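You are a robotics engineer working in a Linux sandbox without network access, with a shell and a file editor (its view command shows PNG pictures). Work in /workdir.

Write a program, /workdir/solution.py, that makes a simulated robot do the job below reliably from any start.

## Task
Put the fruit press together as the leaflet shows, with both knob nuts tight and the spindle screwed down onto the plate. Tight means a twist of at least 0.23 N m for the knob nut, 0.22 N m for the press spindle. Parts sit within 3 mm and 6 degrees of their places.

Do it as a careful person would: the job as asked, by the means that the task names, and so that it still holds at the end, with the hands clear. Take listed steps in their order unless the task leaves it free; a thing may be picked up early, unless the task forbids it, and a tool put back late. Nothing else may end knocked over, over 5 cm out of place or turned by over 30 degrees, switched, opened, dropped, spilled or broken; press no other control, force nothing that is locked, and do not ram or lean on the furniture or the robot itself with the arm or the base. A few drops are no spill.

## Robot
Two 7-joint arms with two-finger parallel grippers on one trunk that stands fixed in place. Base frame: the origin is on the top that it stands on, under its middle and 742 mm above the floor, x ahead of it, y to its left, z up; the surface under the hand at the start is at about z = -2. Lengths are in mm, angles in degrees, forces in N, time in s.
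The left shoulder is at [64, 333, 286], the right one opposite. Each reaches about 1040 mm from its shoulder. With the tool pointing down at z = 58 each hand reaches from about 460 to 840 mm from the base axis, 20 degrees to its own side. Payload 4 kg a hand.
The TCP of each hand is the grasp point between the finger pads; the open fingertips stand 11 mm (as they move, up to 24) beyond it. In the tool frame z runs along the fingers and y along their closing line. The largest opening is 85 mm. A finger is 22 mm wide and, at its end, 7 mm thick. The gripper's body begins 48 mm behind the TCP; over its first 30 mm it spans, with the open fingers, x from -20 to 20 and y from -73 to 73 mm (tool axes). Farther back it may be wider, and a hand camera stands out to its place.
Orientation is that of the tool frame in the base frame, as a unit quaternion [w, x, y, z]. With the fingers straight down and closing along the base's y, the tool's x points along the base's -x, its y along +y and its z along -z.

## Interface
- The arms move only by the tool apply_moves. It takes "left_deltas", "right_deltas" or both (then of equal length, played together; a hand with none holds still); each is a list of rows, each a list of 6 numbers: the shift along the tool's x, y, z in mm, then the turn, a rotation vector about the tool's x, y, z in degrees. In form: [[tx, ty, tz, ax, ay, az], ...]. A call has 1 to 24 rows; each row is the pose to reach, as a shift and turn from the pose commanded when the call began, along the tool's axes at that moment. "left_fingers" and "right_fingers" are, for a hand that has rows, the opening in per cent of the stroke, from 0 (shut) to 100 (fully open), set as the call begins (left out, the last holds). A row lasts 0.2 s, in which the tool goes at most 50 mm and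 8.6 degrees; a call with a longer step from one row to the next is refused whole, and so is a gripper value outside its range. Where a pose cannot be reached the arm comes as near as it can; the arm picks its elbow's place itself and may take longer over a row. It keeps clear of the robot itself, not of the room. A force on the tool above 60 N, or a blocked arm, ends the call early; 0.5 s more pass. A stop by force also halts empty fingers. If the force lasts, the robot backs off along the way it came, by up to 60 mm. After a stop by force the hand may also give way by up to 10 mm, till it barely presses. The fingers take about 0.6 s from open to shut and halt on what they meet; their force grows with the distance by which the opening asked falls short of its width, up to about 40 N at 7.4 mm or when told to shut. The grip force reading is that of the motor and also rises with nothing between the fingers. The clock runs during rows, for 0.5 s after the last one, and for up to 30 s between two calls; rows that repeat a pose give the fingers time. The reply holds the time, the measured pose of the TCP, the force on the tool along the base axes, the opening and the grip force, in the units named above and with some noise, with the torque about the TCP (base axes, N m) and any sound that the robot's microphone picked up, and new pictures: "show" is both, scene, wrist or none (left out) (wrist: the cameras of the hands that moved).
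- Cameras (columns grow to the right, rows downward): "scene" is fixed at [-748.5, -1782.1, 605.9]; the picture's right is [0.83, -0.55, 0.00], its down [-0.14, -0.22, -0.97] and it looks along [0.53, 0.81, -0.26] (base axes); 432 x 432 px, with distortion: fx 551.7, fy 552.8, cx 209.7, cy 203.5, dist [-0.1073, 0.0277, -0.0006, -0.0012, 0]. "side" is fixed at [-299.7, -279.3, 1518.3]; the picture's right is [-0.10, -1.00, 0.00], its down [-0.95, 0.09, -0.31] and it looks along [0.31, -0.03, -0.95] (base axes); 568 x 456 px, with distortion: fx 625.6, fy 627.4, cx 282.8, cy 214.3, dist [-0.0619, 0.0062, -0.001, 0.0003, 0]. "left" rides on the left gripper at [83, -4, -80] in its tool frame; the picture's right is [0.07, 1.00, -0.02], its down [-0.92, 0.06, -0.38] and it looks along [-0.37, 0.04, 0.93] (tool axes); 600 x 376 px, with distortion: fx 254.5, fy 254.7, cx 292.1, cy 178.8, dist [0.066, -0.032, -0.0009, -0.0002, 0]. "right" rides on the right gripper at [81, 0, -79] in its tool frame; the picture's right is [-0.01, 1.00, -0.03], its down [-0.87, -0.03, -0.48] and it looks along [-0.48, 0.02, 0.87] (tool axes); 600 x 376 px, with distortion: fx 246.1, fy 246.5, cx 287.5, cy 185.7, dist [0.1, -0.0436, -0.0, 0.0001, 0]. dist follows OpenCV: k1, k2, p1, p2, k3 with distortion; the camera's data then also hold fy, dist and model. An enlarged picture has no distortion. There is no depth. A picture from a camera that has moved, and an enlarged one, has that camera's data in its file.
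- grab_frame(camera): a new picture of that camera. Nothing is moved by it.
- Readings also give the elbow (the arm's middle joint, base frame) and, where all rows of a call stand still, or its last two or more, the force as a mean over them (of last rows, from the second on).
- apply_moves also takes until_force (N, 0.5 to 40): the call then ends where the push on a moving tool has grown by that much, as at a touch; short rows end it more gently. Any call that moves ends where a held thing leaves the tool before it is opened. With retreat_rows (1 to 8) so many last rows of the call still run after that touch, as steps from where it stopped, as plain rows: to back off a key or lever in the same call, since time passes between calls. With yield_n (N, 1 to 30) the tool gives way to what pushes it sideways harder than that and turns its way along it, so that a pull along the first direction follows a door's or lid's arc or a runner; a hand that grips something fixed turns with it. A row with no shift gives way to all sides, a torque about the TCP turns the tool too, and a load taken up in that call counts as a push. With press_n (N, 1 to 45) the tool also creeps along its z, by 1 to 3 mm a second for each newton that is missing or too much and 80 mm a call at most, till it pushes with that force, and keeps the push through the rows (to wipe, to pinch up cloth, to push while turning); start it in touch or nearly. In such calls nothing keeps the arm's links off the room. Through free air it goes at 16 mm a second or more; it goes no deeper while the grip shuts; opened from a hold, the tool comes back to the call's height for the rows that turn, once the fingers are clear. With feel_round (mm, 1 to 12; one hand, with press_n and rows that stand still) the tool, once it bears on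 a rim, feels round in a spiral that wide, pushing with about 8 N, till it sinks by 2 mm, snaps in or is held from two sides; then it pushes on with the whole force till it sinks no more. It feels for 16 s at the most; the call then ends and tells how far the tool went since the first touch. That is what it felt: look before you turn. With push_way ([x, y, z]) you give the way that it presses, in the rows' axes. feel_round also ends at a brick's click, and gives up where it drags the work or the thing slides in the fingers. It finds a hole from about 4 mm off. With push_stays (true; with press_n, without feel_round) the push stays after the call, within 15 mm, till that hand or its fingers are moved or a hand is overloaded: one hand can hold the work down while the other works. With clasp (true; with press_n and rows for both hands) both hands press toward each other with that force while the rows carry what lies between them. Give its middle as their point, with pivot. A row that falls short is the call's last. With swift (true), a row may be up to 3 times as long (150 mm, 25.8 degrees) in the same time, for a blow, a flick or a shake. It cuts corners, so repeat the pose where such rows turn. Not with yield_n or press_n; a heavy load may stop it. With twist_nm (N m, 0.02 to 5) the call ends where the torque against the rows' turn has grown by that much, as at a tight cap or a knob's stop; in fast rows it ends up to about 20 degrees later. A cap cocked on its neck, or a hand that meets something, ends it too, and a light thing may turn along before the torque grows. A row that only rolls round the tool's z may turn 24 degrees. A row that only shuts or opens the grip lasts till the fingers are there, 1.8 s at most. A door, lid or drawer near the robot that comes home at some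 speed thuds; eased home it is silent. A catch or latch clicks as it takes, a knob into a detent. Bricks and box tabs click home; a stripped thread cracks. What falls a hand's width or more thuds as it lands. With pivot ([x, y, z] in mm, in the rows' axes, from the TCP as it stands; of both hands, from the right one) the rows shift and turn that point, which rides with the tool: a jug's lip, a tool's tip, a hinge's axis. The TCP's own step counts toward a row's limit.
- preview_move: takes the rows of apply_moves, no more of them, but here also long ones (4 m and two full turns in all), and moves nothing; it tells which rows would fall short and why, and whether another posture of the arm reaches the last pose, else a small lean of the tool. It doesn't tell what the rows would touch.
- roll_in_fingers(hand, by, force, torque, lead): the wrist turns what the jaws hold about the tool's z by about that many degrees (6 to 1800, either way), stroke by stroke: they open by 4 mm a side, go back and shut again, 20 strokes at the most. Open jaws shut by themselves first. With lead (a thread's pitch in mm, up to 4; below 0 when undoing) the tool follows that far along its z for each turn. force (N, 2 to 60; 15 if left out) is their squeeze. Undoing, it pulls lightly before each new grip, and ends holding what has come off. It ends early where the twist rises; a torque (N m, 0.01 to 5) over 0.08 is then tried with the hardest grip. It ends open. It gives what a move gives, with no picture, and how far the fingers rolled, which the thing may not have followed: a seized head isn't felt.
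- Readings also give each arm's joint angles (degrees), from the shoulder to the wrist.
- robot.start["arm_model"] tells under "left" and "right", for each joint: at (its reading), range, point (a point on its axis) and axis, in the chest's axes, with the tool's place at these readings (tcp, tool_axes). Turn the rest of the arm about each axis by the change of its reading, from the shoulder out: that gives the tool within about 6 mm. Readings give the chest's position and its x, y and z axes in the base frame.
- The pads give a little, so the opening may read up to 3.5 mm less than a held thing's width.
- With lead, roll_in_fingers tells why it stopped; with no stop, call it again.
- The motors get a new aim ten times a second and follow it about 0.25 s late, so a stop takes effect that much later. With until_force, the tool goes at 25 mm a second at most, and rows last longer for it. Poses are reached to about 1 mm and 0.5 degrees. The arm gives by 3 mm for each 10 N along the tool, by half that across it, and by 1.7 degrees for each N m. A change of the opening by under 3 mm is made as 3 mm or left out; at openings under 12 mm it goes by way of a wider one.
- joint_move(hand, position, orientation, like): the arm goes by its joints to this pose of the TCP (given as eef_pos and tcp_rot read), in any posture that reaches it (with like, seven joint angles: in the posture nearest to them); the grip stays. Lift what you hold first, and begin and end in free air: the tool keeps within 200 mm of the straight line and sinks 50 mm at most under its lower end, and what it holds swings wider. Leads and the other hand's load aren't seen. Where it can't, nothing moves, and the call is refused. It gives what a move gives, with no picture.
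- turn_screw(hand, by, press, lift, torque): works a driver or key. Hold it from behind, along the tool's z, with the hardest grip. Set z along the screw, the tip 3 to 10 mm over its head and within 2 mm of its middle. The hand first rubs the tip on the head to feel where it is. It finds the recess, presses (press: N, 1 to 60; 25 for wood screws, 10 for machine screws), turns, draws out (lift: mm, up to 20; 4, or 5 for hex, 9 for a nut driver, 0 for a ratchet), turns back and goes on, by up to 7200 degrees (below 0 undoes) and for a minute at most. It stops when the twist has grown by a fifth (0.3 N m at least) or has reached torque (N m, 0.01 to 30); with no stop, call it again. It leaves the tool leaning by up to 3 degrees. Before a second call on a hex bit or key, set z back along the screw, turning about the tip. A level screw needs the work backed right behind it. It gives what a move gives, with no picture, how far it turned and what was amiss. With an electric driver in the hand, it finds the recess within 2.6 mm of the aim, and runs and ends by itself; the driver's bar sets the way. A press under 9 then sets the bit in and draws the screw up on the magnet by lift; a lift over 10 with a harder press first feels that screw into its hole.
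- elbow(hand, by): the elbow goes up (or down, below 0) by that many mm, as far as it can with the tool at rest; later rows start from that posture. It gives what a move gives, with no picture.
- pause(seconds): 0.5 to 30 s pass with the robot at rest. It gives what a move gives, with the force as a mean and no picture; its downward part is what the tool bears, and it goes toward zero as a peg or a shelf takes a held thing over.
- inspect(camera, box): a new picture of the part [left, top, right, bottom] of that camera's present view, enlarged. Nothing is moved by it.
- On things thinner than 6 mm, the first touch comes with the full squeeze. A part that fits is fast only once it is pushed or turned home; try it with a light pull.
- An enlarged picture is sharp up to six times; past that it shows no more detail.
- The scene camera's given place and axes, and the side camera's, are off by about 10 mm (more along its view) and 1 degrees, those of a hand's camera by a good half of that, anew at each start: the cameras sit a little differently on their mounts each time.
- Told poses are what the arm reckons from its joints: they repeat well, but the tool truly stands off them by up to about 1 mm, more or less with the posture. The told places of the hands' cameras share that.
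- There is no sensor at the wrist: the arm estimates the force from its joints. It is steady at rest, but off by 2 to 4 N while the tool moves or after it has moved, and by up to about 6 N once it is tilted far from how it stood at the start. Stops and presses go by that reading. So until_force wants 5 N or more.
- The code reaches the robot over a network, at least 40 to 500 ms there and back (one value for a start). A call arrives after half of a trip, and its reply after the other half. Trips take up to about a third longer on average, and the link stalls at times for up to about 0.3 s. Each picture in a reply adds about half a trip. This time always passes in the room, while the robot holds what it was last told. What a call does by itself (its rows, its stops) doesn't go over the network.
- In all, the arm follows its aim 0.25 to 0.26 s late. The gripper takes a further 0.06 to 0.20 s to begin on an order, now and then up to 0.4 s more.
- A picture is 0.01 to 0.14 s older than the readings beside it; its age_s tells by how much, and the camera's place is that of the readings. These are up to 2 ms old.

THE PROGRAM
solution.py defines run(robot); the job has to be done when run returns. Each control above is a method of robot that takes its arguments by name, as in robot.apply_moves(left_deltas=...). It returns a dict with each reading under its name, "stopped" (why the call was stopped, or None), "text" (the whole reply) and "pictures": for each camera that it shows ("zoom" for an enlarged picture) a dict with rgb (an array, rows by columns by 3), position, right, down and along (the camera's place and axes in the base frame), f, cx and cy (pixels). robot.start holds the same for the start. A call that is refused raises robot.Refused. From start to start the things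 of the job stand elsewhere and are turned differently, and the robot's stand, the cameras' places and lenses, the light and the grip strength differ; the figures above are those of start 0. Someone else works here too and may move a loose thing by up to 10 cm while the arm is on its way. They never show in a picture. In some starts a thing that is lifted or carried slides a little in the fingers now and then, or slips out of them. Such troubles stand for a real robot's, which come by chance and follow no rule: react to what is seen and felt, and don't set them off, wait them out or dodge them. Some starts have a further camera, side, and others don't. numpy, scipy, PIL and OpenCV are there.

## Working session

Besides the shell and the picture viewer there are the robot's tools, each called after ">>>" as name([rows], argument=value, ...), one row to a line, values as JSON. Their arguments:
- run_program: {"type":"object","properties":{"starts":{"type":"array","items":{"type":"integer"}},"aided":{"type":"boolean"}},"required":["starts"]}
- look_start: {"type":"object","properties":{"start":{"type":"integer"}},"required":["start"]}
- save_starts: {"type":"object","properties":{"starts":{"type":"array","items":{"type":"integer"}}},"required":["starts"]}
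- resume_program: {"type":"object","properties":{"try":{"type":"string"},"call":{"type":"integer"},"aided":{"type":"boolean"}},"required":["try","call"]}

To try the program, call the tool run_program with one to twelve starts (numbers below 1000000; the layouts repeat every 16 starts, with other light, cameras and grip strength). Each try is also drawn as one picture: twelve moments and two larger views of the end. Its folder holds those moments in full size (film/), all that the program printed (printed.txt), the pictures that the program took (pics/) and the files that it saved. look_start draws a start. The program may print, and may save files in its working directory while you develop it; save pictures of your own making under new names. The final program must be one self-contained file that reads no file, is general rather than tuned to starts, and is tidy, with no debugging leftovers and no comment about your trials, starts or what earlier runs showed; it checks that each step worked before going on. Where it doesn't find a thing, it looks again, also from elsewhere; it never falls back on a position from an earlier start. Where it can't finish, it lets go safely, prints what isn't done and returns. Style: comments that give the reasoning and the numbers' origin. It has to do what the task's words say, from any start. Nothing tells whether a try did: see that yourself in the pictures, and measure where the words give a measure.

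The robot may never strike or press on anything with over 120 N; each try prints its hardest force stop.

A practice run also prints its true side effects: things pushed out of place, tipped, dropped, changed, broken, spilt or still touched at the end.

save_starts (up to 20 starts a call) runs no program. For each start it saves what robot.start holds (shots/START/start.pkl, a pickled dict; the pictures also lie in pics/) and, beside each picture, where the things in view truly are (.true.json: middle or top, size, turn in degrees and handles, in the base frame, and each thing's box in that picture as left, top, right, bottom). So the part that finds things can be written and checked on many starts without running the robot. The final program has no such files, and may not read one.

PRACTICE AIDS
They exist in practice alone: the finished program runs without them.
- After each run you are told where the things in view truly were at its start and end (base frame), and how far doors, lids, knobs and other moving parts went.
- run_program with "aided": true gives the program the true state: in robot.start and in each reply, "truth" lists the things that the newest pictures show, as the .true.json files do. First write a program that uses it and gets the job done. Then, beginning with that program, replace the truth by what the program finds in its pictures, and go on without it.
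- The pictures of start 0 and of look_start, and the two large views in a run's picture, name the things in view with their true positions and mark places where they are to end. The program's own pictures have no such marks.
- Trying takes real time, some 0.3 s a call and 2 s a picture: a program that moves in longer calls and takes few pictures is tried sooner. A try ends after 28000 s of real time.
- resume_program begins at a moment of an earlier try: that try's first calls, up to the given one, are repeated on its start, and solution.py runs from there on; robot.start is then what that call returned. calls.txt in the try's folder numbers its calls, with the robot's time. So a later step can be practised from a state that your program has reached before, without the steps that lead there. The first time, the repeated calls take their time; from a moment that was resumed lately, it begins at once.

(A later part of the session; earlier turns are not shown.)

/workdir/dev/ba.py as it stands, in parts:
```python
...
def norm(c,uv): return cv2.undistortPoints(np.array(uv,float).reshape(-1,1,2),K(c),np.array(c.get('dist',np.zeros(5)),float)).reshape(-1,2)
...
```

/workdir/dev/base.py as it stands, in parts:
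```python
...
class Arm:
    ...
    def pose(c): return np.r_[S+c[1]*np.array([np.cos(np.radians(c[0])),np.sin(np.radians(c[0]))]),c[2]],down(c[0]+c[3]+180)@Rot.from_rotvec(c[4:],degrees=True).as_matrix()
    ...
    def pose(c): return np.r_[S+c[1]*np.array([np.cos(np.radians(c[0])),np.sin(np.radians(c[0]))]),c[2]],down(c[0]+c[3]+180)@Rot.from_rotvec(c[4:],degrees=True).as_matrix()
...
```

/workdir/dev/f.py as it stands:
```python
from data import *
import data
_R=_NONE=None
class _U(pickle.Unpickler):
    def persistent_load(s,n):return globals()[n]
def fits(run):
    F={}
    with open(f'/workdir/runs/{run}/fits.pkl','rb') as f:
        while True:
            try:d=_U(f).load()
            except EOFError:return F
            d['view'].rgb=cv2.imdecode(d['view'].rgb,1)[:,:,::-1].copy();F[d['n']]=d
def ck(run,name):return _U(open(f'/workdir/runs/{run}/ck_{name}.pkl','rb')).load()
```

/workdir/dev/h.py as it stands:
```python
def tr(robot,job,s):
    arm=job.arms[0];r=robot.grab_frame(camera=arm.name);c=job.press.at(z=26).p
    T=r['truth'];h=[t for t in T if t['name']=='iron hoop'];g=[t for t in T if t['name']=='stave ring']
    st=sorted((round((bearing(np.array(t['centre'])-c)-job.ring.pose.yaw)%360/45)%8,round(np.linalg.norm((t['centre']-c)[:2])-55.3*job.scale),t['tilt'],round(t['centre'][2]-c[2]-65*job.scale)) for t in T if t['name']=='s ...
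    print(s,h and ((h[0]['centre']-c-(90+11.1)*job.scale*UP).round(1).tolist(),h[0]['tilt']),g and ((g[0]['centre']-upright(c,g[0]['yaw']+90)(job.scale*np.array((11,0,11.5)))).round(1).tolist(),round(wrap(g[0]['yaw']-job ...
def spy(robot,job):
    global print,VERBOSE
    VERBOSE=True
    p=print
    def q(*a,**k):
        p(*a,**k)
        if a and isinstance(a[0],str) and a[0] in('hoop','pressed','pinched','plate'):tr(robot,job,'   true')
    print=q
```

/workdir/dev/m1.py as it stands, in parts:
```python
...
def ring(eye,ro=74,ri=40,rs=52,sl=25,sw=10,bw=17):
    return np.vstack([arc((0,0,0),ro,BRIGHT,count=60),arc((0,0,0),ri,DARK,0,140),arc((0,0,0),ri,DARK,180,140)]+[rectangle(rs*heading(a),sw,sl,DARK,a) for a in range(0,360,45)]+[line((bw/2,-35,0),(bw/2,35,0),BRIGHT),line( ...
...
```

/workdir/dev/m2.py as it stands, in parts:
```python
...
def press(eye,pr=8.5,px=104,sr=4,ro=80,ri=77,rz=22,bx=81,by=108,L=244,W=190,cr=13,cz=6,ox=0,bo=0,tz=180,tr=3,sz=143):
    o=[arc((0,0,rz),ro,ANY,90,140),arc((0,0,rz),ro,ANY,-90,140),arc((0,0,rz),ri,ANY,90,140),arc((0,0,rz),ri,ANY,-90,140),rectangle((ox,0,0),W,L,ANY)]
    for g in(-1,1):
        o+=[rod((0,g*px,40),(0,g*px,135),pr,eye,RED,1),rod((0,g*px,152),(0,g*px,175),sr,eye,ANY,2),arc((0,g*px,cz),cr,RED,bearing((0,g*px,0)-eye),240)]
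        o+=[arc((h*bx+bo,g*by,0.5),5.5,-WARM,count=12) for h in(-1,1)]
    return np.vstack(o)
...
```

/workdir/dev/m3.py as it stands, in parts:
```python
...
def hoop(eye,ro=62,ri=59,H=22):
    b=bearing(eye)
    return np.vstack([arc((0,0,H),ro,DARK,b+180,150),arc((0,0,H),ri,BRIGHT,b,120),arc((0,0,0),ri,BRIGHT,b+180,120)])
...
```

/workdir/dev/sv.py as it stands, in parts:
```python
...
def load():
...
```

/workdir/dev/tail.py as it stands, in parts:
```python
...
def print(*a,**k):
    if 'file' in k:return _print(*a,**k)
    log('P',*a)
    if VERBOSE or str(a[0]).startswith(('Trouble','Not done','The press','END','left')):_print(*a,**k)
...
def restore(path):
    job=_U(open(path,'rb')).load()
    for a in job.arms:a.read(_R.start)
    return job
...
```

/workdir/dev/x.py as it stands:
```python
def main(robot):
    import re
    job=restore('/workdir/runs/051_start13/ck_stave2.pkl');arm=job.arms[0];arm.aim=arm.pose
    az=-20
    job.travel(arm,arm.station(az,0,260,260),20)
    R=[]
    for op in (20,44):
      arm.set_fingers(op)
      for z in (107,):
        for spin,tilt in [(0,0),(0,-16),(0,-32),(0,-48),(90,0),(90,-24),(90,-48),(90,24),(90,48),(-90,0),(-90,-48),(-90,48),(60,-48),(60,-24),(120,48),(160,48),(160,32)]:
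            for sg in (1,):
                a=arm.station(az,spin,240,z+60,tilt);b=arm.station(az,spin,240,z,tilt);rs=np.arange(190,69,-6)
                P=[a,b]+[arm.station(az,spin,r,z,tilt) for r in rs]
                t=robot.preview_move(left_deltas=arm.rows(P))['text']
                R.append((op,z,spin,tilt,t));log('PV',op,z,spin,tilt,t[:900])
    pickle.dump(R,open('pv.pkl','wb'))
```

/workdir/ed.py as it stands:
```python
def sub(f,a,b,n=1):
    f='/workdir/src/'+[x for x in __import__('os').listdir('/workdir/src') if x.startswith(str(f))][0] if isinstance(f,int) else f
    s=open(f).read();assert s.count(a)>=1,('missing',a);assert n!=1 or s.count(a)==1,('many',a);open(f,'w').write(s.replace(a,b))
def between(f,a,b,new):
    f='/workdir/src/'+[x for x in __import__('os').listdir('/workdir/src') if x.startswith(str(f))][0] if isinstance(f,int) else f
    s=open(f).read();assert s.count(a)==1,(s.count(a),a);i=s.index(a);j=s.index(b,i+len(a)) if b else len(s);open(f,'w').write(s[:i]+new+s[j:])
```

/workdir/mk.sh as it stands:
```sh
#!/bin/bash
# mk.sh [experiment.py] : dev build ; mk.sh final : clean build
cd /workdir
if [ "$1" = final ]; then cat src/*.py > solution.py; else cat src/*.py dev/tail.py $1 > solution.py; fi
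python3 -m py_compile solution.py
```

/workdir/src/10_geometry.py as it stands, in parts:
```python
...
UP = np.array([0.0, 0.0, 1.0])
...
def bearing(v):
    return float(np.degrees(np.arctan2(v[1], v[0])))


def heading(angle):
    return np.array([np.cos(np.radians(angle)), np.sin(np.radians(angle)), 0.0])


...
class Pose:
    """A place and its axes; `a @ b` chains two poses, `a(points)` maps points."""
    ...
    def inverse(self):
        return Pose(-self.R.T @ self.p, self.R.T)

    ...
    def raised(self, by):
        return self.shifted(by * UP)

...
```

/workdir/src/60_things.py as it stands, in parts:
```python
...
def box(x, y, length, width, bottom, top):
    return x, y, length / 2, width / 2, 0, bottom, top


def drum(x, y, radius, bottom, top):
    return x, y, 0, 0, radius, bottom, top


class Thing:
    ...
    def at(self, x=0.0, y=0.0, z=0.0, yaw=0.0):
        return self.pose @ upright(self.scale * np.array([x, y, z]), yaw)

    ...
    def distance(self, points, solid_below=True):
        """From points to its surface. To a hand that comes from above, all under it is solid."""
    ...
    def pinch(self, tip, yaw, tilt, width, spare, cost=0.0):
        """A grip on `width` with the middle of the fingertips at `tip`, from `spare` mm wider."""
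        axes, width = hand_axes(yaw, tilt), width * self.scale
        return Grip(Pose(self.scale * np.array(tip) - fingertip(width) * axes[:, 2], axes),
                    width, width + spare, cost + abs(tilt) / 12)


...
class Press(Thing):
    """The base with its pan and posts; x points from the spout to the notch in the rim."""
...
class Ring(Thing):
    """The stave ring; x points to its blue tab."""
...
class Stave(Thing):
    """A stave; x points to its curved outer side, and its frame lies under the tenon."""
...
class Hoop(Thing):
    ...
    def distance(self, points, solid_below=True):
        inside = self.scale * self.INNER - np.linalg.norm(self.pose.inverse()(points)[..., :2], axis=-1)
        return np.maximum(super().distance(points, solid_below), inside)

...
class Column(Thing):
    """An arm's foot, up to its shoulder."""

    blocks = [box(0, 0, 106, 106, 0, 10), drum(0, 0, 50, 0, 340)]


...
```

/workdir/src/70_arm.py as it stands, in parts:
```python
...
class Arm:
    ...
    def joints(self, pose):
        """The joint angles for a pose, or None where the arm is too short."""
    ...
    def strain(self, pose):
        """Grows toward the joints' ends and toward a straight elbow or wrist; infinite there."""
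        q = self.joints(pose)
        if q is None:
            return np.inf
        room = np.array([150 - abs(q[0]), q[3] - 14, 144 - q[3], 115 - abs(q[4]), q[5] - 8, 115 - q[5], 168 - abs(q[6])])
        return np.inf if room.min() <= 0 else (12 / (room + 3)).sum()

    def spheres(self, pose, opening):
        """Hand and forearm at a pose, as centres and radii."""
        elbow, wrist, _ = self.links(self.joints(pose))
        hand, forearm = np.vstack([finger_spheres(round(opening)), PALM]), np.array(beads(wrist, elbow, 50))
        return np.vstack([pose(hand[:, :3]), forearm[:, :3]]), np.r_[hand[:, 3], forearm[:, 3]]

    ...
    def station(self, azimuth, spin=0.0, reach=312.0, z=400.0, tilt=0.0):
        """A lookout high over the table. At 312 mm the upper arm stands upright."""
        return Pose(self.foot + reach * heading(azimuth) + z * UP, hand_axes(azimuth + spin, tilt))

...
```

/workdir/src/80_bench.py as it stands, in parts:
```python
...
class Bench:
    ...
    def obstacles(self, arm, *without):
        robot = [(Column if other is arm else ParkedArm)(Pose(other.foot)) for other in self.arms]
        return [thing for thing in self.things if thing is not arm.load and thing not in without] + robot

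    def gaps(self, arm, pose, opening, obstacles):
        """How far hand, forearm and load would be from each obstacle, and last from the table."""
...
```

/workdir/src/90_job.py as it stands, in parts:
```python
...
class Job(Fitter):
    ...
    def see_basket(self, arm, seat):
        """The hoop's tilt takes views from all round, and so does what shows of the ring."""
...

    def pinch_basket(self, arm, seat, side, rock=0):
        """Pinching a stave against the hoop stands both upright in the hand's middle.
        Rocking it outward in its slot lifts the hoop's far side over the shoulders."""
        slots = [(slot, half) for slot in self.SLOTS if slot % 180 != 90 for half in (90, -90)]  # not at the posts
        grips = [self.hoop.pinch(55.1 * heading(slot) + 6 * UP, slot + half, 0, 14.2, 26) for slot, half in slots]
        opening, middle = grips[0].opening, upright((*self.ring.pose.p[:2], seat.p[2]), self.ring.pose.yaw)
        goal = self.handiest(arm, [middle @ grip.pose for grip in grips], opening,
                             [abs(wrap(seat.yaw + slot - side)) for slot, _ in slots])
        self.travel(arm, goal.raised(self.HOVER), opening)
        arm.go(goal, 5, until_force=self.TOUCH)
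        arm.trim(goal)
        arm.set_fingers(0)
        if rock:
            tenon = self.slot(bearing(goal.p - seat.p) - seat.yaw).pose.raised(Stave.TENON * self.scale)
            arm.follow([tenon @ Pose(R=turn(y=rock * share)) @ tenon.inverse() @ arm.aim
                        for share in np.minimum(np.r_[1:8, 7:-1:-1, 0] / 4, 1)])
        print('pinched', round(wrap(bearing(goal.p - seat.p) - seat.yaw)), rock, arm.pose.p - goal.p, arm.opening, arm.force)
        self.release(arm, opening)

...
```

>>> resume_program(try="051_start13", call=92, aided=true)

```text
start 13: the program ran to its end; ended at 264 s after 38 calls; force stops 0; side effects: none; picture: runs/052_start13/film.png
truly, at the start (base frame, mm): stave ring middle [611.0, 359.0, 8.0], turned -158.0 degrees; stave middle [151.0, 300.0, 57.0], turned 70.0 degrees; stave middle [135.0, 256.0, 57.0], turned 70.0 degrees; stave middle [119.0, 211.0, 57.0], turned 70.0 degrees; stave middle [103.0, 167.0, 57.0], turned 73.0 degrees; stave middle [206.0, 280.0, 57.0], turned -110.0 degrees; stave middle [190.0, 236.0, 57.0], turned -110.0 degrees; stave middle [174.0, 191.0, 57.0], turned -110.0 degrees; stave middle [158.0, 147.0, 57.0], turned -110.0 degrees; iron hoop middle [116.0, -191.0, 8.0], turned -171.0 degrees; pressing plate middle [679.0, 495.0, 46.0], turned -103.0 degrees; cross beam middle [405.0, 526.0, 12.0], turned -143.0 degrees; knob nut middle [591.0, 575.0, 6.0], turned -139.0 degrees; knob nut middle [582.0, 687.0, 6.0], turned -178.0 degrees; press spindle middle [314.0, 67.0, 48.0], turned -64.0 degrees; spindle block middle [314.0, 67.0, 17.0], turned -166.0 degrees
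truly, at the end (base frame, mm): stave ring middle [432.0, 193.0, 33.0], turned -130.0 degrees; stave middle [151.0, 300.0, 57.0], turned 70.0 degrees; stave middle [135.0, 256.0, 57.0], turned 70.0 degrees; stave middle [463.0, 165.0, 82.0], turned -131.0 degrees; stave middle [103.0, 167.0, 57.0], turned 73.0 degrees; stave middle [206.0, 280.0, 57.0], turned -110.0 degrees; stave middle [190.0, 236.0, 57.0], turned -110.0 degrees; stave middle [174.0, 191.0, 57.0], turned -110.0 degrees; stave middle [158.0, 147.0, 57.0], turned -110.0 degrees; iron hoop middle [116.0, -191.0, 8.0], turned -171.0 degrees; pressing plate middle [679.0, 495.0, 46.0], turned -103.0 degrees; cross beam middle [405.0, 526.0, 12.0], turned -143.0 degrees; knob nut middle [591.0, 575.0, 6.0], turned -139.0 degrees; knob nut middle [582.0, 687.0, 6.0], turned -178.0 degrees; press spindle middle [314.0, 67.0, 48.0], turned -64.0 degrees; stave rack middle [154.0, 224.0, 8.0], turned -110.0 degrees
```

```bash
cd /workdir && grep PV runs/052_start13/log.txt | sed -n '4p' | cut -c1-1000; cd dev; cat > a2.py <<'E'
from f import *
import re
j=ck('051_start13','stave2');arm=j.arms[0];col=Column(Pose(arm.foot));rs=np.arange(190,69,-6)
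for op,z,spin,tilt,t in pickle.load(open('../runs/052_start13/pv.pkl','rb')):
    m=re.search(r'row (\d+): ([^;]*); short by ([\d.]+)',t)
    if not m:print(op,spin,tilt,t[:80]);continue
    n=int(m.group(1));r=rs[n-3]+float(m.group(3)) if n>2 else 240
    q=arm.station(-20,spin,r,z,tilt);c,ra=arm.spheres(q,op);d=col.distance(c)-ra;i=d.argmin()
    print(op,spin,tilt,'r',round(r),m.group(2)[-25:],'gap',round(d.min()),q.inverse()(c[i]).round(),'q4',round(arm.joints(q)[3]))
E
python3 a2.py
```

```text
[7 253s] PV 20 107 0 -48 left hand would fall short: row 22, 23 (row 22: the arm would meet the robot's body; short by 7.0 mm and 0.0 degrees; no clear posture reaches the last pose from here)
20 0 0 r 199 nd (1 is at the shoulder) gap 84 [ -26.    0. -367.] q4 146
20 0 -16 r 122 nd (1 is at the shoulder) gap 45 [-42.  -6. -97.] q4 146
20 0 -32 r 80 uld meet the robot's body gap 10 [ -7. -14.  21.] q4 142
20 0 -48 r 83 uld meet the robot's body gap 10 [ -7. -14.  21.] q4 132
20 90 0 r 199 nd (1 is at the shoulder) gap 84 [   0.  -26. -367.] q4 146
20 90 -24 r 171 nd (1 is at the shoulder) gap 58 [ -3. -57. -69.] q4 146
20 90 -48 r 108 uld meet the robot's body gap 12 [ -3. -53. -61.] q4 143
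20 90 24 r 170 nd (1 is at the shoulder) gap 57 [  3. -57. -69.] q4 146
20 90 48 r 102 uld meet the robot's body gap 7 [  3. -48. -52.] q4 143
20 -90 0 r 199 nd (1 is at the shoulder) gap 84 [   0.   26. -367.] q4 146
20 -90 -48 r 102 uld meet the robot's body gap 7 [ -3.  48. -52.] q4 143
20 -90 48 r 108 uld meet the robot's body gap 12 [  3.  53. -61.] q4 143
20 60 -48 r 86 uld meet the robot's body gap 9 [ -3. -19.  13.] q4 137
20 60 -24 r 122 nd (1 is at the shoulder) gap 40 [ -7. -35. -27.] q4 146
20 120 48 r 86 uld meet the robot's body gap 9 [  3. -19.  13.] q4 137
20 160 48 r 86 uld meet the robot's body gap 9 [  7. -14.  21.] q4 132
20 160 32 r 83 uld meet the robot's body gap -3 [ 80.  -6. -98.] q4 142
44 0 0 r 199 nd (1 is at the shoulder) gap 84 [ -26.    0. -367.] q4 146
44 0 -16 r 122 nd (1 is at the shoulder) gap 45 [-42.  -6. -97.] q4 146
44 0 -32 r 75 uld meet the robot's body gap 10 [-7. 26. 19.] q4 143
44 0 -48 r 77 uld meet the robot's body gap 10 [-7. 26. 19.] q4 133
44 90 0 r 199 nd (1 is at the shoulder) gap 82 [ -3. -59. -75.] q4 146
44 90 -24 r 171 nd (1 is at the shoulder) gap 57 [ -3. -59. -75.] q4 146
44 90 -48 r 112 uld meet the robot's body gap 10 [ -3. -47. -29.] q4 142
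44 90 24 r 170 nd (1 is at the shoulder) gap 56 [  3. -59. -75.] q4 146
44 90 48 r 109 uld meet the robot's body gap 7 [  3. -47. -29.] q4 143
44 -90 0 r 199 nd (1 is at the shoulder) gap 82 [ -3.  59. -75.] q4 146
44 -90 -48 r 109 uld meet the robot's body gap 7 [ -3.  47. -29.] q4 143
44 -90 48 r 112 uld meet the robot's body gap 10 [  3.  47. -29.] q4 142
44 60 -48 r 96 uld meet the robot's body gap 9 [ -3. -31.  11.] q4 136
44 60 -24 r 122 nd (1 is at the shoulder) gap 32 [ -7. -47. -29.] q4 146
44 120 48 r 95 uld meet the robot's body gap 8 [  3. -31.  11.] q4 136
44 160 48 r 85 uld meet the robot's body gap 7 [  7. -26.  19.] q4 132
44 160 32 r 82 uld meet the robot's body gap -4 [ 80.  -6. -98.] q4 143
```

```bash
cd /workdir && python3 - <<'E'
from ed import *
sub(60,'''    """An arm's foot, up to its shoulder."""

    blocks = [box(0, 0, 106, 106, 0, 10), drum(0, 0, 50, 0, 340)]''','''    """An arm's foot up to its shoulder, with the 15 mm that the robot itself keeps clear of it."""

    blocks = [box(0, 0, 106, 106, 0, 10), drum(0, 0, 62, 0, 340)]''')
E
cd dev; cat > a3.py <<'E'
from f import *
for k in (11,15,7,10,14,2):
    run=f'051_start{k}'
    j=ck(run,'clearingthehands' if k in(11,15) else 'plate');arm=j.arms[0];ring=j.ring
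    print(k,arm.name,j.press.pose.p,round(j.press.pose.yaw),'r',round(np.linalg.norm(j.press.pose.p-arm.foot)),'az',round(bearing(j.press.pose.p-arm.foot)),j.scale,[ (j.press.pose.inverse()(t.pose.p),t.scale) for t in j.things if isinstance(t,Leaflet)])
    O=j.obstacles(arm,ring)
    for yaw,tilt in [(0,t) for t in (-20,-10,0,10)]+[(180,t) for t in (0,10,20,30,40)]:
        g=ring.pinch((94,0,13),yaw,tilt,22,14);p=ring.pose@g.pose
        s=arm.strain(p)
        gp=j.gaps(arm,p,g.opening,O) if arm.joints(p) is not None else None
        print('  ',yaw,tilt,round(s,1),arm.joints(p).round(),[(type(o).__name__,round(x)) for o,x in zip(O,gp) if x<8])
E
python3 a3.py
```

```text
11 right [361.33 -58.69  -6.26] 10 r 406 az 42 0.9298293896676978 [(array([ 225.2 , -133.61,   -0.61]), 0.98)]
   0 -20 1.1 [ 32.  54.  -0.  74.  -8.  71. -18.] [('Leaflet', -50)]
   0 -10 1.1 [ 34.  47.  -0.  87.  -5.  56. -21.] [('Leaflet', -33)]
   0 0 1.2 [ 37.  41.  -0.  98.  -0.  40. -26.] [('Stave', 4), ('Stave', 4), ('Stave', 4), ('Leaflet', -13)]
   0 10 1.5 [ 40.  38.  -0. 109.  12.  25. -40.] [('Hoop', -7), ('Stave', -2), ('Stave', -8), ('Stave', -2)]
   180 0 1.8 [ 37.  41.  -0.  98.  -0.  40. 154.] [('Stave', 6), ('Stave', 6), ('Stave', 6)]
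   180 10 2.0 [ 34.  47.  -0.  87.  -5.  56. 159.] []
   180 20 2.4 [ 32.  54.  -0.  74.  -8.  71. 162.] [('Leaflet', -12)]
   180 30 2.7 [ 30.  62.  -0.  61. -10.  86. 163.] [('Leaflet', -46)]
   180 40 3.1 [ 29.  71.  -0.  45. -12. 102. 163.] [('Leaflet', -63)]
15 right [ 354.03 -137.88   -4.9 ] 10 r 351 az 33 0.9910586716950835 [(array([248.66, -52.3 ,  -0.14]), 0.98)]
   0 -20 1.1 [ 25.  49.  -0.  84.  -5.  67. -12.] [('Leaflet', -47)]
   0 -10 1.1 [ 26.  43.  -0.  96.  -4.  52. -14.] [('Stave', 3), ('Leaflet', -30)]
   0 0 1.2 [ 29.  37.  -0. 107.  -0.  36. -19.] [('Stave', -2), ('Stave', 3), ('Stave', 2), ('Leaflet', -10)]
   0 10 1.7 [ 31.  33.  -0. 117.  11.  20. -31.] [('Hoop', -7), ('Stave', -5), ('Stave', -2), ('Stave', -2)]
   180 0 2.4 [ 29.  37.  -0. 107.  -0.  36. 161.] [('Stave', 0), ('Stave', 5), ('Stave', 5)]
   180 10 3.4 [ 26.  43.  -0.  96.  -4.  52. 166.] [('Stave', 6), ('Stave', 6), ('Stave', 6)]
   180 20 inf [ 25.  49.  -0.  84.  -5.  67. 168.] [('Leaflet', -9)]
   180 30 inf [ 23.  57.  -0.  71.  -7.  81. 169.] [('Leaflet', -43)]
   180 40 inf [ 22.  65.  -0.  58.  -8.  96. 169.] [('Leaflet', -61)]
7 right [ 383.75 -157.59   -1.9 ] 10 r 367 az 28 0.9491105499129401 [(array([259.68,  22.34,  -1.28]), 1.02)]
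   0 -20 1.1 [ 21.  51.  -0.  80.  -4.  69. -10.] [('Leaflet', -26)]
   0 -10 1.1 [ 23.  44.  -0.  93.  -3.  53. -11.] [('Stave', 8), ('Leaflet', -9)]
   0 0 1.2 [ 24.  38.  -0. 104.  -0.  38. -15.] [('Hoop', 8), ('Stave', 2), ('Stave', 2), ('Stave', 2)]
   0 10 1.7 [ 27.  34.  -0. 115.   8.  21. -25.] [('Hoop', -9), ('Stave', -2), ('Stave', -8), ('Stave', -3)]
   180 0 3.1 [ 24.  38.  -0. 104.  -0.  38. 165.] [('Hoop', 8), ('Stave', 4), ('Stave', 4), ('Stave', 4)]
   180 10 inf [ 23.  44.  -0.  93.  -3.  53. 169.] []
   180 20 inf [ 21.  51.  -0.  80.  -4.  69. 170.] [('Leaflet', 3)]
   180 30 inf [ 20.  58.  -0.  67.  -6.  84. 171.] [('Leaflet', -31)]
   180 40 inf [ 20.  67.  -0.  53.  -7.  99. 171.] [('Leaflet', -55)]
10 right [ 355.67 -145.21   -9.46] 11 r 349 az 32 0.9358387465719515 [(array([277.78, 111.8 ,   0.04]), 0.94)]
   0 -20 1.1 [ 24.  49.  -0.  86.  -5.  65. -10.] [('Leaflet', -25)]
   0 -10 1.1 [ 26.  43.  -0.  97.  -3.  50. -12.] [('Leaflet', -8)]
   0 0 1.3 [ 28.  37.  -0. 109.  -0.  34. -17.] [('Stave', 4), ('Stave', 4), ('Stave', 4)]
   0 10 1.9 [ 30.  34.  -0. 119.  11.  18. -29.] [('Hoop', -7), ('Stave', -1), ('Stave', -9), ('Stave', -3)]
   180 0 2.7 [ 28.  37.  -0. 109.  -0.  34. 163.] [('Stave', 6), ('Stave', 6), ('Stave', 6)]
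   180 10 4.5 [ 26.  43.  -0.  97.  -3.  50. 168.] []
   180 20 inf [ 24.  49.  -0.  86.  -5.  65. 170.] [('Leaflet', 4)]
   180 30 inf [ 23.  57.  -0.  73.  -6.  80. 171.] [('Leaflet', -29)]
   180 40 inf [ 22.  65.  -0.  60.  -7.  94. 171.] [('Leaflet', -55)]
14 right [ 364.94 -197.17   -5.05] 35 r 333 az 24 0.9236065321431123 [(array([284.48, -24.63,  -0.14]), 0.98)]
   0 -20 1.1 [28. 48. -0. 88.  3. 64.  6.] [('Leaflet', -11)]
   0 -10 1.1 [ 27.  41.  -0. 100.   2.  49.   7.] [('Leaflet', 6)]
   0 0 1.3 [ 26.  36.  -0. 111.  -0.  33.   9.] [('Stave', 5), ('Stave', 5), ('Stave', 6)]
   0 10 2.1 [ 24.  32.  -0. 122.  -7.  16.  17.] [('Hoop', -8), ('Stave', -4), ('Stave', -9), ('Stave', -3)]
   180 0 inf [  26.   36.   -0.  111.   -0.   33. -171.] [('Stave', 7), ('Stave', 7), ('Stave', 8)]
   180 10 inf [  27.   41.   -0.  100.    2.   49. -173.] []
   180 20 inf [  28.   48.   -0.   88.    3.   64. -174.] []
   180 30 inf [  29.   55.   -0.   76.    3.   79. -175.] [('Leaflet', -9)]
   180 40 inf [  29.   64.   -0.   63.    4.   93. -175.] [('Leaflet', -48)]
2 left [385.72 213.84  -1.49] -9 r 346 az -20 0.9569399375111267 [(array([318.66,  99.31,  -0.83]), 0.94)]
   0 -20 1.0 [16. 49.  0. 84. -3. 67. -5.] []
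   0 -10 1.1 [16. 42.  0. 96. -2. 52. -7.] [('Stave', 8)]
   0 0 1.2 [ 17.  37.   0. 108.   0.  36.  -9.] [('Stave', 2), ('Stave', 2), ('Stave', 2)]
   0 10 1.8 [ 19.  33.   0. 119.   5.  19. -15.] [('Hoop', -5), ('Stave', -2), ('Stave', -8), ('Stave', -3)]
   180 0 inf [ 17.  37.   0. 108.   0.  36. 171.] [('Stave', 4), ('Stave', 4), ('Stave', 4)]
   180 10 inf [ 16.  42.   0.  96.  -2.  52. 173.] []
   180 20 inf [ 16.  49.   0.  84.  -3.  67. 175.] []
   180 30 inf [ 15.  57.   0.  71.  -3.  82. 175.] [('Leaflet', 6)]
   180 40 inf [ 15.  65.   0.  57.  -4.  97. 175.] [('Leaflet', -27)]
```

```bash
cd /workdir && python3 - <<'E'
import pickle,glob
s=pickle.load(open(sorted(glob.glob('shots/*/start.pkl'))[0],'rb'))
print(s['arm_model']['left']['range'])
E
for k in 7 10 11 15 14 2; do echo == $k; grep -E "\] P " runs/051_start$k/log.txt | sed -E 's/ +/ /g; s/\[ /[/g' | cut -c1-130; done
```

```text
[[-175.0, 175.0], [-126.0, 126.0], [-175.0, 175.0], [2.0, 145.0], [-175.0, 175.0], [-117.0, 117.0], [-175.0, 175.0]]
== 7
[43 149s] P studs [400.09 -253.6 189.82] [367.4 -61.58 189.82] -0.7278029381523652 -3.1841475115794795 0.9491105499129401
[315 603s] P hoop [-4.27 -5.19 18.19] [1.44 4.06] [0.27 0.2 ] -1.5
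[319 616s] P pressed 45 [1.72 1.43 -22.12] -0.49414459253587495 [-0.1 -0.1 13.6]
[335 635s] P hoop [-1.4 0.99 -0.49] [-0.21 2.22] [0.48 0.55] -1.8
[340 651s] P pinched -46 0 [-0.02 0.01 0.12] 12.5 [0.6 1.1 1. ]
[356 672s] P hoop [-0.37 1.86 -1.54] [-2.18 0.74] [0.5 0.68] -2.5
[361 690s] P pinched 132 4 [0.05 -0.08 2.22] 12.9 [-2.7 3.6 2.6]
[377 711s] P hoop [-1.64 -0.6 1.3 ] [1.65 2.64] [0.12 1.68] -3.4
[381 720s] P pressed 46 [0.64 0.91 -4.39] -0.49414459253587495 [-0.7 -1.8 16. ]
[397 739s] P hoop [0.78 -0.67 -1.3 ] [-2.37 -1.17] [-0.27 1.19] -2.4
[402 759s] P pinched 176 4 [-0.2 -0.3 -0.08] 12.9 [-2.1 0.5 0.1]
[418 780s] P hoop [-0.77 2.52 -0.54] [-0.07 1.51] [-1.96 1.51] -2.8
[422 794s] P pinched tab [-0.37 -0.03 0.02] 22.6 [-0.5 -0.7 1.4]
[445 825s] P hoop [-0.48 0.87 -2.83] [-3.67 0.13] [-1.05 0.04] -0.6
[451 849s] P pinched 179 4 [0.14 0.02 0.12] 12.9 [-2.6 1.6 1.7]
[467 869s] P hoop [-1.34 1.01 -0.29] [-0.19 1.88] [-2.67 0.6 ] -0.1
[471 883s] P pinched tab [-0.06 -0.35 -0.4 ] 22.6 [0.1 0.8 0.3]
[494 914s] P hoop [0.2 -0.43 -2.62] [-3.58 -0.11] [-0.49 -1.01] -0.6
[499 936s] P pinched -180 4 [-0.42 -0.15 0.22] 12.9 [-0.6 -1.8 -0.1]
[515 956s] P hoop [-0.67 -0.36 -0.83] [-0.79 -0.01] [-1.8 -0.52] -0.6
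[519 970s] P pinched tab [0.25 -0.1 -0.17] 22.6 [0.5 1.2 -0.3]
[542 1001s] P hoop [0.5 0.12 -1.16] [-0.52 0.65] [-0.69 -0.4 ] -0.3
[577 1076s] P plate True [0.21 0.82 0.49]
[704 1368s] P twists [0.42 0.34 0.24 0.21 0.63 0.52 0.27 0.29 0.33 0.43 0.57 0.86]
[814 1612s] P twists [0.38 0.32 0.52 0.39 0.46 0.39 0.36 0.32 0.36 0.46 0.42 0.65]
[898 1800s] P twists [0.29 0.29 0.56]
[901 1806s] P The press is put together and tight.
[903 1806s] P END ring:1.0/0 stave8:2.1/0 hoop:2.3/0 plate:1.5/0 beam:1.4/0 nut2:0.9/0 spindle:1.4/0
== 10
[42 143s] P studs [373.5 -240. 179.45] [337.85 -50.42 179.7 ] 0.11236213902088821 -9.424749390261402 0.9358387465719515
[50 169s] P Trouble with the stave ring: the stave ring slipped out of the fingers
[172 381s] P Trouble with stave 4: the stave had to be looked for
[345 674s] P hoop [-7.63 -1.49 17.19] [4.33 1.05] [-0.48 -1.04] 0.8
[349 687s] P pressed 0 [0.46 -0.07 -28.46] -7.548769369087154 [2. 1. 1.5]
[365 705s] P hoop [-6.42 -2.78 4.61] [5.6 3.24] [-0.36 -0.82] 0.5
[369 714s] P pressed -3 [3.13 1.77 -8.11] 1.5512306309128405 [0. 0.5 22.2]
[385 733s] P hoop [-6.41 -3.21 2.38] [-0.08 1.78] [-0.38 -0.87] 0.3
[389 743s] P pressed 97 [1.14 3.01 -4.32] -0.4487693690871595 [-2.5 1.9 22.3]
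[405 762s] P hoop [-5.73 -2.83 -0.22] [1.93 0.35] [-0.43 -1.26] 0.4
[410 777s] P pinched -1 0 [0.15 -0.3 0.4 ] 12.8 [0.5 -0.3 1.5]
[426 796s] P hoop [-3.83 -1.81 0.1 ] [1.19 -0.03] [-0.35 -1.06] 0.2
[430 810s] P pinched -1 0 [-0.06 0.22 -0.4 ] 12.8 [0.6 0.5 1.5]
[446 829s] P hoop [-3.82 -1.91 -0.71] [0.6 -0.02] [-0.34 -1.2 ] 0.4
[451 844s] P pinched -1 0 [0.26 -0.15 -0. ] 12.8 [-0.6 -0.8 1. ]
[467 863s] P hoop [-3.78 -1.93 -0.15] [0.71 0.52] [-0.47 -1.34] -0.5
[471 877s] P pinched -2 0 [-0.25 0.12 -0.2 ] 12.8 [0.9 -0.3 1. ]
[487 896s] P hoop [-3.62 -1.88 -0.18] [0.83 0.67] [-0.24 -1.23] 0.3
[491 910s] P pinched -1 0 [-0.35 0.24 -0. ] 12.5 [-0.4 -0.2 1.5]
[507 928s] P hoop [-2.58 -1.74 0.16] [0.02 -0.75] [-0.32 -1.29] 0.4
[511 942s] P pinched -1 0 [0.13 0.04 -0.2 ] 12.5 [0.6 0.4 0.8]
[527 961s] P hoop [-1.38 -1.18 -0.37] [1.29 -0.76] [-0.24 -1.38] -0.5
[531 974s] P pinched tab [0.08 0.4 0.21] 22.4 [0.5 0.1 3.1]
[554 1002s] P hoop [-1.61 0.54 0.02] [0.48 -0.47] [-0.62 0.15] 0.5
[586 1064s] P plate True [1.01 0.92 0.91]
[596 1087s] P Trouble with the beam: the cross beam had to be looked for
[772 1434s] P twists [0.37 0.25 -0.2 0.48 0.12 0.48 0.28 0.64 0.46 0.59]
[923 1731s] P twists [-0.54 0.58 0.55 0.39 0.68]
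[1035 1957s] P twists [-0.34 -0.11 -0.11 -0.11 -0.01 -0.03 0.26 0.57 0.52]
[1039 1965s] P The press is put together and tight.
[1041 1965s] P END ring:0.9/0 stave8:1.0/1 hoop:1.8/1 plate:1.3/0 beam:0.5/0 nut2:0.6/0 spindle:0.5/0
== 11
[44 148s] P studs [377.62 -152.94 181.5 ] [345.04 35.55 181.63] -0.2655151578523487 -6.862225319635799 0.9298293896676978
[359 653s] P hoop [-5.25 -0.63 5.74] [8.91 2.96] [-0.66 0.12] 0.0
[363 665s] P pressed 0 [2.24 0.43 -13.63] -0.34611899932187384 [-1.9 -0.1 12.9]
[379 682s] P hoop [-3.65 2.21 -1.05] [0.81 0.04] [-1.18 0.73] 0.2
[383 696s] P pinched -45 0 [-0.02 0.16 0.63] 12.5 [1.1 0.3 3. ]
[399 714s] P hoop [-1.53 0.53 -1.19] [0.22 -0.17] [-1.09 0.46] 0.5
[399 714s] P Trouble with the hoop: the hand has no room over the press
[415 731s] P hoop [-1.59 0.59 -1.03] [0.23 0.16] [-1. 0.63] 0.2
[415 731s] P Trouble with the hoop: the hand has no room over the press
[431 748s] P hoop [-1.36 0.46 -1.14] [0.23 -0.14] [-0.86 0.51] 0.4
[431 748s] P Trouble with the hoop: the hand has no room over the press
[433 751s] P Not done: the hoop, the plate, the beam, knob nut 1, knob nut 2, the spindle
[435 751s] P END ring:1.7/0 stave8:1.8/0 hoop:2.4/0 plate:399.3/0 beam:334.4/0 nut2:470.7/0 spindle:317.9/0
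== 15
[43 146s] P studs [371.85 -238.47 195.34] [336.21 -37.28 195.25] 0.1569379251442058 -5.043192201765281 0.9910586716950835
[311 619s] P hoop [2.9 -2.33 -1.03] [-4.82 5.88] [0.17 1.56] 0.5
[315 628s] P pressed 136 [0.54 2.16 -5.1 ] -0.12111913142493336 [-4.7 0.2 19.1]
[331 647s] P hoop [1.33 -3.31 -1.65] [-0.87 2.98] [0.14 1.8 ] 0.5
[336 669s] P pinched 134 4 [-0.06 0.45 0.31] 13.6 [-1.9 0.5 2.9]
[352 689s] P hoop [1.39 2.2 -0.04] [-0.05 -0.03] [-0.01 1.71] -0.3
[359 710s] P pinched 178 0 [0.3 0.24 -0.09] 13.6 [-1.5 0.9 1.6]
[375 730s] P hoop [1.01 1.47 -0.1 ] [-0. 0.03] [-0.15 1.76] 0.7
[375 730s] P Trouble with the hoop: the hand has no room over the press
[391 749s] P hoop [0.98 1.45 -0.26] [0.14 0.2 ] [-0.13 1.69] 0.7
[391 749s] P Trouble with the hoop: the hand has no room over the press
[407 768s] P hoop [1.09 1.37 -0.32] [-0.07 0.12] [-0.02 1.66] -0.2
[407 768s] P Trouble with the hoop: the hand has no room over the press
[409 772s] P Not done: the hoop, the plate, the beam, knob nut 1, knob nut 2, the spindle
[411 772s] P END ring:2.0/0 stave8:3.0/1 hoop:2.3/0 plate:275.5/0 beam:296.8/0 nut2:415.0/0 spindle:430.9/0
== 14
[43 145s] P studs [419.65 -275.18 181.6 ] [310.24 -119.15 181.42] 0.308536897406924 -5.1981480460529035 0.9236065321431123
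[326 609s] P hoop [5.49 0.73 18.73] [-2.11 2.52] [-0.34 2.15] 0.2
[330 618s] P pressed 85 [-0.07 0.57 -28.4 ] -6.912134163421243 [-1.1 -1.3 2.2]
[346 637s] P hoop [0.61 -4.53 10.07] [-0.57 5.75] [-0.41 2.14] 0.3
[350 648s] P pressed 43 [1.98 0.65 -20.41] -5.712134163421226 [1.4 -0.5 8.9]
[366 667s] P hoop [-4.67 1.13 -1.63] [10.88 -4.1 ] [-0.38 1.93] 0.3
[370 681s] P pressed -43 [4.45 0.74 -7.09] 0.3878658365787686 [1.5 -3. 23.9]
[386 699s] P hoop [-4.83 0.19 -4.5 ] [5.15 0.94] [-1. 1.72] 0.3
[391 720s] P pinched -43 4 [0.49 0.02 -0.02] 12.8 [2.5 0.5 1.4]
[407 740s] P hoop [-1.21 2.73 -0.21] [0.24 -0.24] [-0.75 1.19] -0.2
[411 757s] P pinched -136 0 [0.49 0.07 0.08] 12.0 [1.9 -1.3 3.3]
[427 776s] P hoop [-1.17 1.98 -0.07] [0.18 -0.54] [-1.04 0.78] 0.4
[432 788s] P pinched tab [0.24 0.29 -0.18] 22.1 [-0.6 -1.7 1.3]
[455 816s] P hoop [-0.7 0.98 -0.13] [0.3 -0.11] [-0.4 -0.18] 0.4
[490 889s] P plate True [1.37 -0.63 1.3 ]
[642 1190s] P twists [0.2 0.25 0.49 0.4 0.25 0.25 0.31 0.19 0.13 0.13 0.04 -0.06 -0.13 0.01 -0.39 -0.22 0.14 0.25 0.28 0.58 0.44 0
[777 1486s] P twists [0.11 0.32 0.34 -0.03 0.48 0.57 0.39 0.37 0.63]
[866 1671s] P twists [0.25 0.53 0.71]
[870 1679s] P The press is put together and tight.
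[872 1679s] P END ring:1.0/0 stave8:1.3/1 hoop:1.2/0 plate:2.1/0 beam:0.2/0 nut2:0.6/0 spindle:0.4/0
== 2
[42 151s] P studs [370.26 116.37 192. ] [401.18 311.31 191.62] 0.24292857738521434 -2.3258172515509297 0.9569399375111267
[304 614s] P hoop [3.16 8.15 17.28] [-1.55 -5.54] [1.31 0.13] -1.5
[308 625s] P pressed -88 [0.07 -1.73 -24.4 ] -2.3504310795590015 [-0.1 -2.4 12.5]
[324 646s] P hoop [-4.43 3.41 -1.03] [9.61 -4.31] [0.61 1.4 ] -0.5
[328 658s] P pressed 4 [4.05 -0.7 -6.33] 0.8495689204409871 [0.8 1. 17.6]
[344 678s] P hoop [-4.89 3.12 -3.62] [6.88 -1.42] [0.31 1.65] 0.9
[348 687s] P pressed 3 [5.1 -0.83 -1.62] 0.5495689204409757 [3.7 3.2 23. ]
[364 708s] P hoop [-4.5 2.86 -3.54] [6.1 -1.38] [0.21 1.53] 0.8
[368 717s] P pressed 3 [5.15 -0.69 -1.78] -0.15043107955901291 [3.4 -0.4 22.4]
[384 738s] P hoop [-4.09 1.29 -0.47] [0.25 -0.35] [-1.77 1.36] 0.6
[389 758s] P pinched 2 0 [0.29 -0.07 0.46] 12.8 [0.6 0.5 1.7]
[405 779s] P hoop [-1.99 0.89 -0.57] [-0.21 0.03] [-0.97 1.13] -0.6
[413 801s] P pinched tab [-0.2 0.14 0.29] 22.7 [0.8 1.6 1.2]
[436 832s] P hoop [-1.47 -0.39 -0.23] [0.48 -0.2 ] [-0.21 -0.48] 0.2
[473 917s] P plate True [0.5 -0.55 0.95]
[604 1224s] P twists [0.68 0.46 0.2 0.53 0.69]
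[723 1489s] P twists [0.08 0.03 -0.13 -0.29 -0.1 -0.36 -0.03 0.25 -0.31 0.32 0.09 -0.27 0.21 0.68 0.52 0.49]
[847 1737s] P twists [0.2 0.21 0.26 0.55 0.82]
[850 1744s] P The press is put together and tight.
[852 1744s] P END ring:1.0/0 stave8:2.4/2 hoop:1.9/0 plate:0.5/0 beam:0.5/0 nut2:0.8/0 spindle:1.2/0
```

```bash
cd /workdir && for r in 046_start1 046_start6 049_start8 049_start9 049_start12 051_start7 051_start10 051_start14 051_start2; do echo "$r $(grep -E '\] end (iron|press|stave ring|cross)' runs/$r/log.txt | sed -E 's/.*end [a-z]+ //; s/ +/ /g; s/\[ /[/g' | tr '\n' ' ')"; done; cat dev/q2.py
```

```text
046_start1 ring [0.7 -0.19 0.37] 0 hoop [0.68 -1.24 1.01] 0 plate [0.49 -0.26 0.54] 0 beam [0.49 -0.26 2.26] 0 spindle [0.49 -0.26 0.31] 0 
046_start6 ring [-0.72 -0.83 0.74] 0 hoop [-1.28 -0.15 0.85] 1 plate [0.71 -0.27 0.05] 0 beam [0.65 -1.27 1.83] 0 spindle [0.65 -1.27 0.77] 0 
049_start8 ring [1.28 -1.35 -0.06] 0 hoop [-0.87 -2.68 0.32] 0 plate [0.53 0.16 -0.15] 0 beam [-0.46 0.29 1.69] 0 spindle [-0.46 0.29 1.09] 0 
049_start9 ring [0.41 0.49 0.1 ] 0 hoop [0.13 -0.31 0.62] 0 plate [1.13 -0.32 -0.41] 0 beam [0.13 -0.31 2.01] 0 spindle [0.13 -0.31 0.44] 0 
049_start12 ring [0.44 0.52 2.13] 0 hoop [0.26 1.05 2.57] 1 plate [1.28 -0.95 2.27] 0 beam [1.28 -0.95 3.54] 0 spindle [1.28 -0.95 2.15] 0 
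051_start7 ring [0.92 -0.32 0.31] 0 hoop [2.32 0.2 0.27] 0 plate [1.34 0.37 -0.49] 0 beam [1.34 0.37 0.26] 0 spindle [1.34 0.37 0.08] 0 
051_start10 ring [-0.72 0.45 0.37] 0 hoop [-1.6 0.52 0.52] 1 plate [0.55 1.13 0.41] 0 beam [0.36 0.15 0.27] 0 spindle [0.36 0.15 0.29] 0 
051_start14 ring [0.8 -0.15 -0.58] 0 hoop [0.72 0.92 -0.34] 0 plate [1.78 -1.05 0.23] 0 beam [0.14 0.1 0.11] 0 spindle [0.14 0.1 0.33] 0 
051_start2 ring [-0.24 0.78 0.61] 0 hoop [-1.72 -0.11 0.87] 0 plate [0.25 0.2 0.32] 0 beam [0.25 0.2 0.42] 0 spindle [0.25 0.2 1.11] 0 
from f import *
import sys
np.set_printoptions(suppress=True,precision=1,linewidth=200)
run=sys.argv[1]
job=ck(run,'hoop');P=job.press.pose;s=job.scale;F=fits(run);last=None
for n,d in F.items():
    T=d['truth'];r=[t for t in T if t['name']=='stave ring'];h=[t for t in T if t['name']=='iron hoop']
    if not r:continue
    a=P.inverse()(r[0]['centre'])-s*np.array((10.5,0,37.5))
    if np.linalg.norm(a)>9:continue
    l=f"ring {a} {wrap(r[0]['yaw']+90-P.yaw):.1f}"
    if h:
        b=P.inverse()(h[0]['centre'])-s*127.1*UP
        if np.linalg.norm(b)<30:l+=f" hoop {b}"
    if l!=last:print(n,d['thing'].name,l,(P.inverse()(d['pose'].p)[:2],round(wrap(d['pose'].yaw-P.yaw),1)) if d['thing'].name in('stave ring','iron hoop') else '')
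    last=l
```

```bash
cd /workdir && cat dev/h.py > dev/x.py; cat >> dev/x.py <<'E'
def main(robot):
    job=restore('/workdir/runs/051_start10/ck_plate.pkl');arm=job.arms[0]
    for a in job.arms:a.aim=a.pose
    spy(robot,job);hoop,ring=job.hoop,job.ring
    level = (Ring.TOP + Stave.SHOULDER - Stave.TENON) * job.scale
    seat=job.press.at(z=Press.FLOOR).raised(level)
    def see():
        job.see_basket(arm,seat);print('hoop', hoop.pose.p - seat.p, -hoop.radius * hoop.pose.R[:2, 2], (ring.pose.p - seat.p)[:2], round(ring.pose.yaw - seat.yaw, 1))
    see()
    for i in range(2):
        job.pinch_basket(arm,seat,bearing(ring.pose.p-hoop.pose.p),rock=4);see()
E
./mk.sh dev/x.py
```

```text
(no output)
```

>>> resume_program(try="051_start10", call=426, aided=true)

```text
start 10: the program ran to its end; ended at 887 s after 62 calls; force stops 0; side effects: none; picture: runs/053_start10/film.png
truly, at the start (base frame, mm): stave ring middle [293.0, 86.0, 2.0], turned -84.0 degrees; stave middle [179.0, -367.0, 50.0], turned 101.0 degrees; stave middle [188.0, -413.0, 50.0], turned 101.0 degrees; stave middle [197.0, -459.0, 50.0], turned 101.0 degrees; stave middle [206.0, -505.0, 50.0], turned 101.0 degrees; stave middle [237.0, -356.0, 50.0], turned -82.0 degrees; stave middle [245.0, -402.0, 50.0], turned -79.0 degrees; stave middle [254.0, -448.0, 50.0], turned -79.0 degrees; stave middle [263.0, -494.0, 50.0], turned -79.0 degrees; iron hoop middle [474.0, -624.0, 1.0], turned -103.0 degrees; pressing plate middle [478.0, -325.0, 39.0], turned -67.0 degrees; cross beam middle [120.0, -21.0, 6.0], turned -96.0 degrees; knob nut middle [162.0, 224.0, -1.0], turned -103.0 degrees; knob nut middle [74.0, 185.0, -1.0], turned -109.0 degrees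; press spindle middle [313.0, 264.0, 41.0], turned -52.0 degrees; leaflet middle [604.0, 14.0, 119.0], turned -91.0 degrees
truly, at the end (base frame, mm): stave ring middle [366.0, -144.0, 26.0], turned -79.0 degrees; stave middle [365.0, -197.0, 75.0], turned -168.0 degrees; stave middle [405.0, -137.0, 75.0], turned -79.0 degrees; stave middle [397.0, -175.0, 75.0], turned -124.0 degrees; stave middle [327.0, -189.0, 75.0], turned 145.0 degrees; stave middle [305.0, -156.0, 75.0], turned 100.0 degrees; stave middle [384.0, -104.0, 75.0], turned -35.0 degrees; stave middle [313.0, -117.0, 75.0], turned 55.0 degrees; stave middle [346.0, -96.0, 75.0], turned 10.0 degrees; iron hoop middle [352.0, -147.0, 110.0], turned -33.0 degrees; pressing plate middle [478.0, -325.0, 39.0], turned -67.0 degrees; cross beam middle [120.0, -21.0, 6.0], turned -96.0 degrees; knob nut middle [162.0, 224.0, -1.0], turned -103.0 degrees; knob nut middle [74.0, 185.0, -1.0], turned -109.0 degrees; press spindle middle [313.0, 264.0, 41.0], turned -52.0 degrees; leaflet middle [604.0, 14.0, 119.0], turned -91.0 degrees
hoop [-3.88 -1.8  -0.39] [1.4  0.31] [-0.31 -1.35] 0.7
   true ([-3.7, -1.8, 0.5], 1) ([0.2, -0.8, 0.4], 0.3) 8 0:-2/2 1:-2/2 7:-1/2
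pinched -1 4 [0.48 0.08 0.1 ] 12.8 [0.6 0.3 0.9]
   true ([-0.7, -1.8, 2.5], 1) ([0.2, -0.8, 0.4], 0.3) 8 
hoop [-3.68 -2.15 -0.02] [0.76 0.62] [-0.26 -1.23] 0.5
   true ([-3.7, -1.8, 0.5], 1) ([0.2, -0.8, 0.4], 0.3) 8 0:-2/2 1:-2/2 7:-1/2
pinched -1 4 [ 0.1  -0.13  0.2 ] 12.8 [-0.4 -0.8  0.8]
   true ([-0.7, -1.8, 2.5], 1) ([0.2, -0.8, 0.4], 0.3) 8 
hoop [-3.42 -2.31 -0.23] [0.64 0.26] [-0.28 -1.19] 0.5
   true ([-3.7, -1.8, 0.5], 1) ([0.2, -0.8, 0.4], 0.3) 8 0:-2/2 1:-2/2
```

```bash
cd /workdir && python3 - <<'E'
from ed import *
sub(90,'def pinch_basket(self, arm, seat, side, rock=0):','def pinch_basket(self, arm, seat, side, rock=0, tip=6):')
sub(90,'heading(slot) + 6 * UP, slot + half, 0, 14.2, 26)','heading(slot) + tip * UP, slot + half, 0, 14.2, 26)')
sub('dev/x.py','''    for i in range(2):
        job.pinch_basket(arm,seat,bearing(ring.pose.p-hoop.pose.p),rock=4);see()''','''    side=bearing(ring.pose.p-hoop.pose.p)
    for tip in (10,14,18):
        job.pinch_basket(arm,seat,side,tip=tip);see()''')
E
./mk.sh dev/x.py
```

```text
(no output)
```

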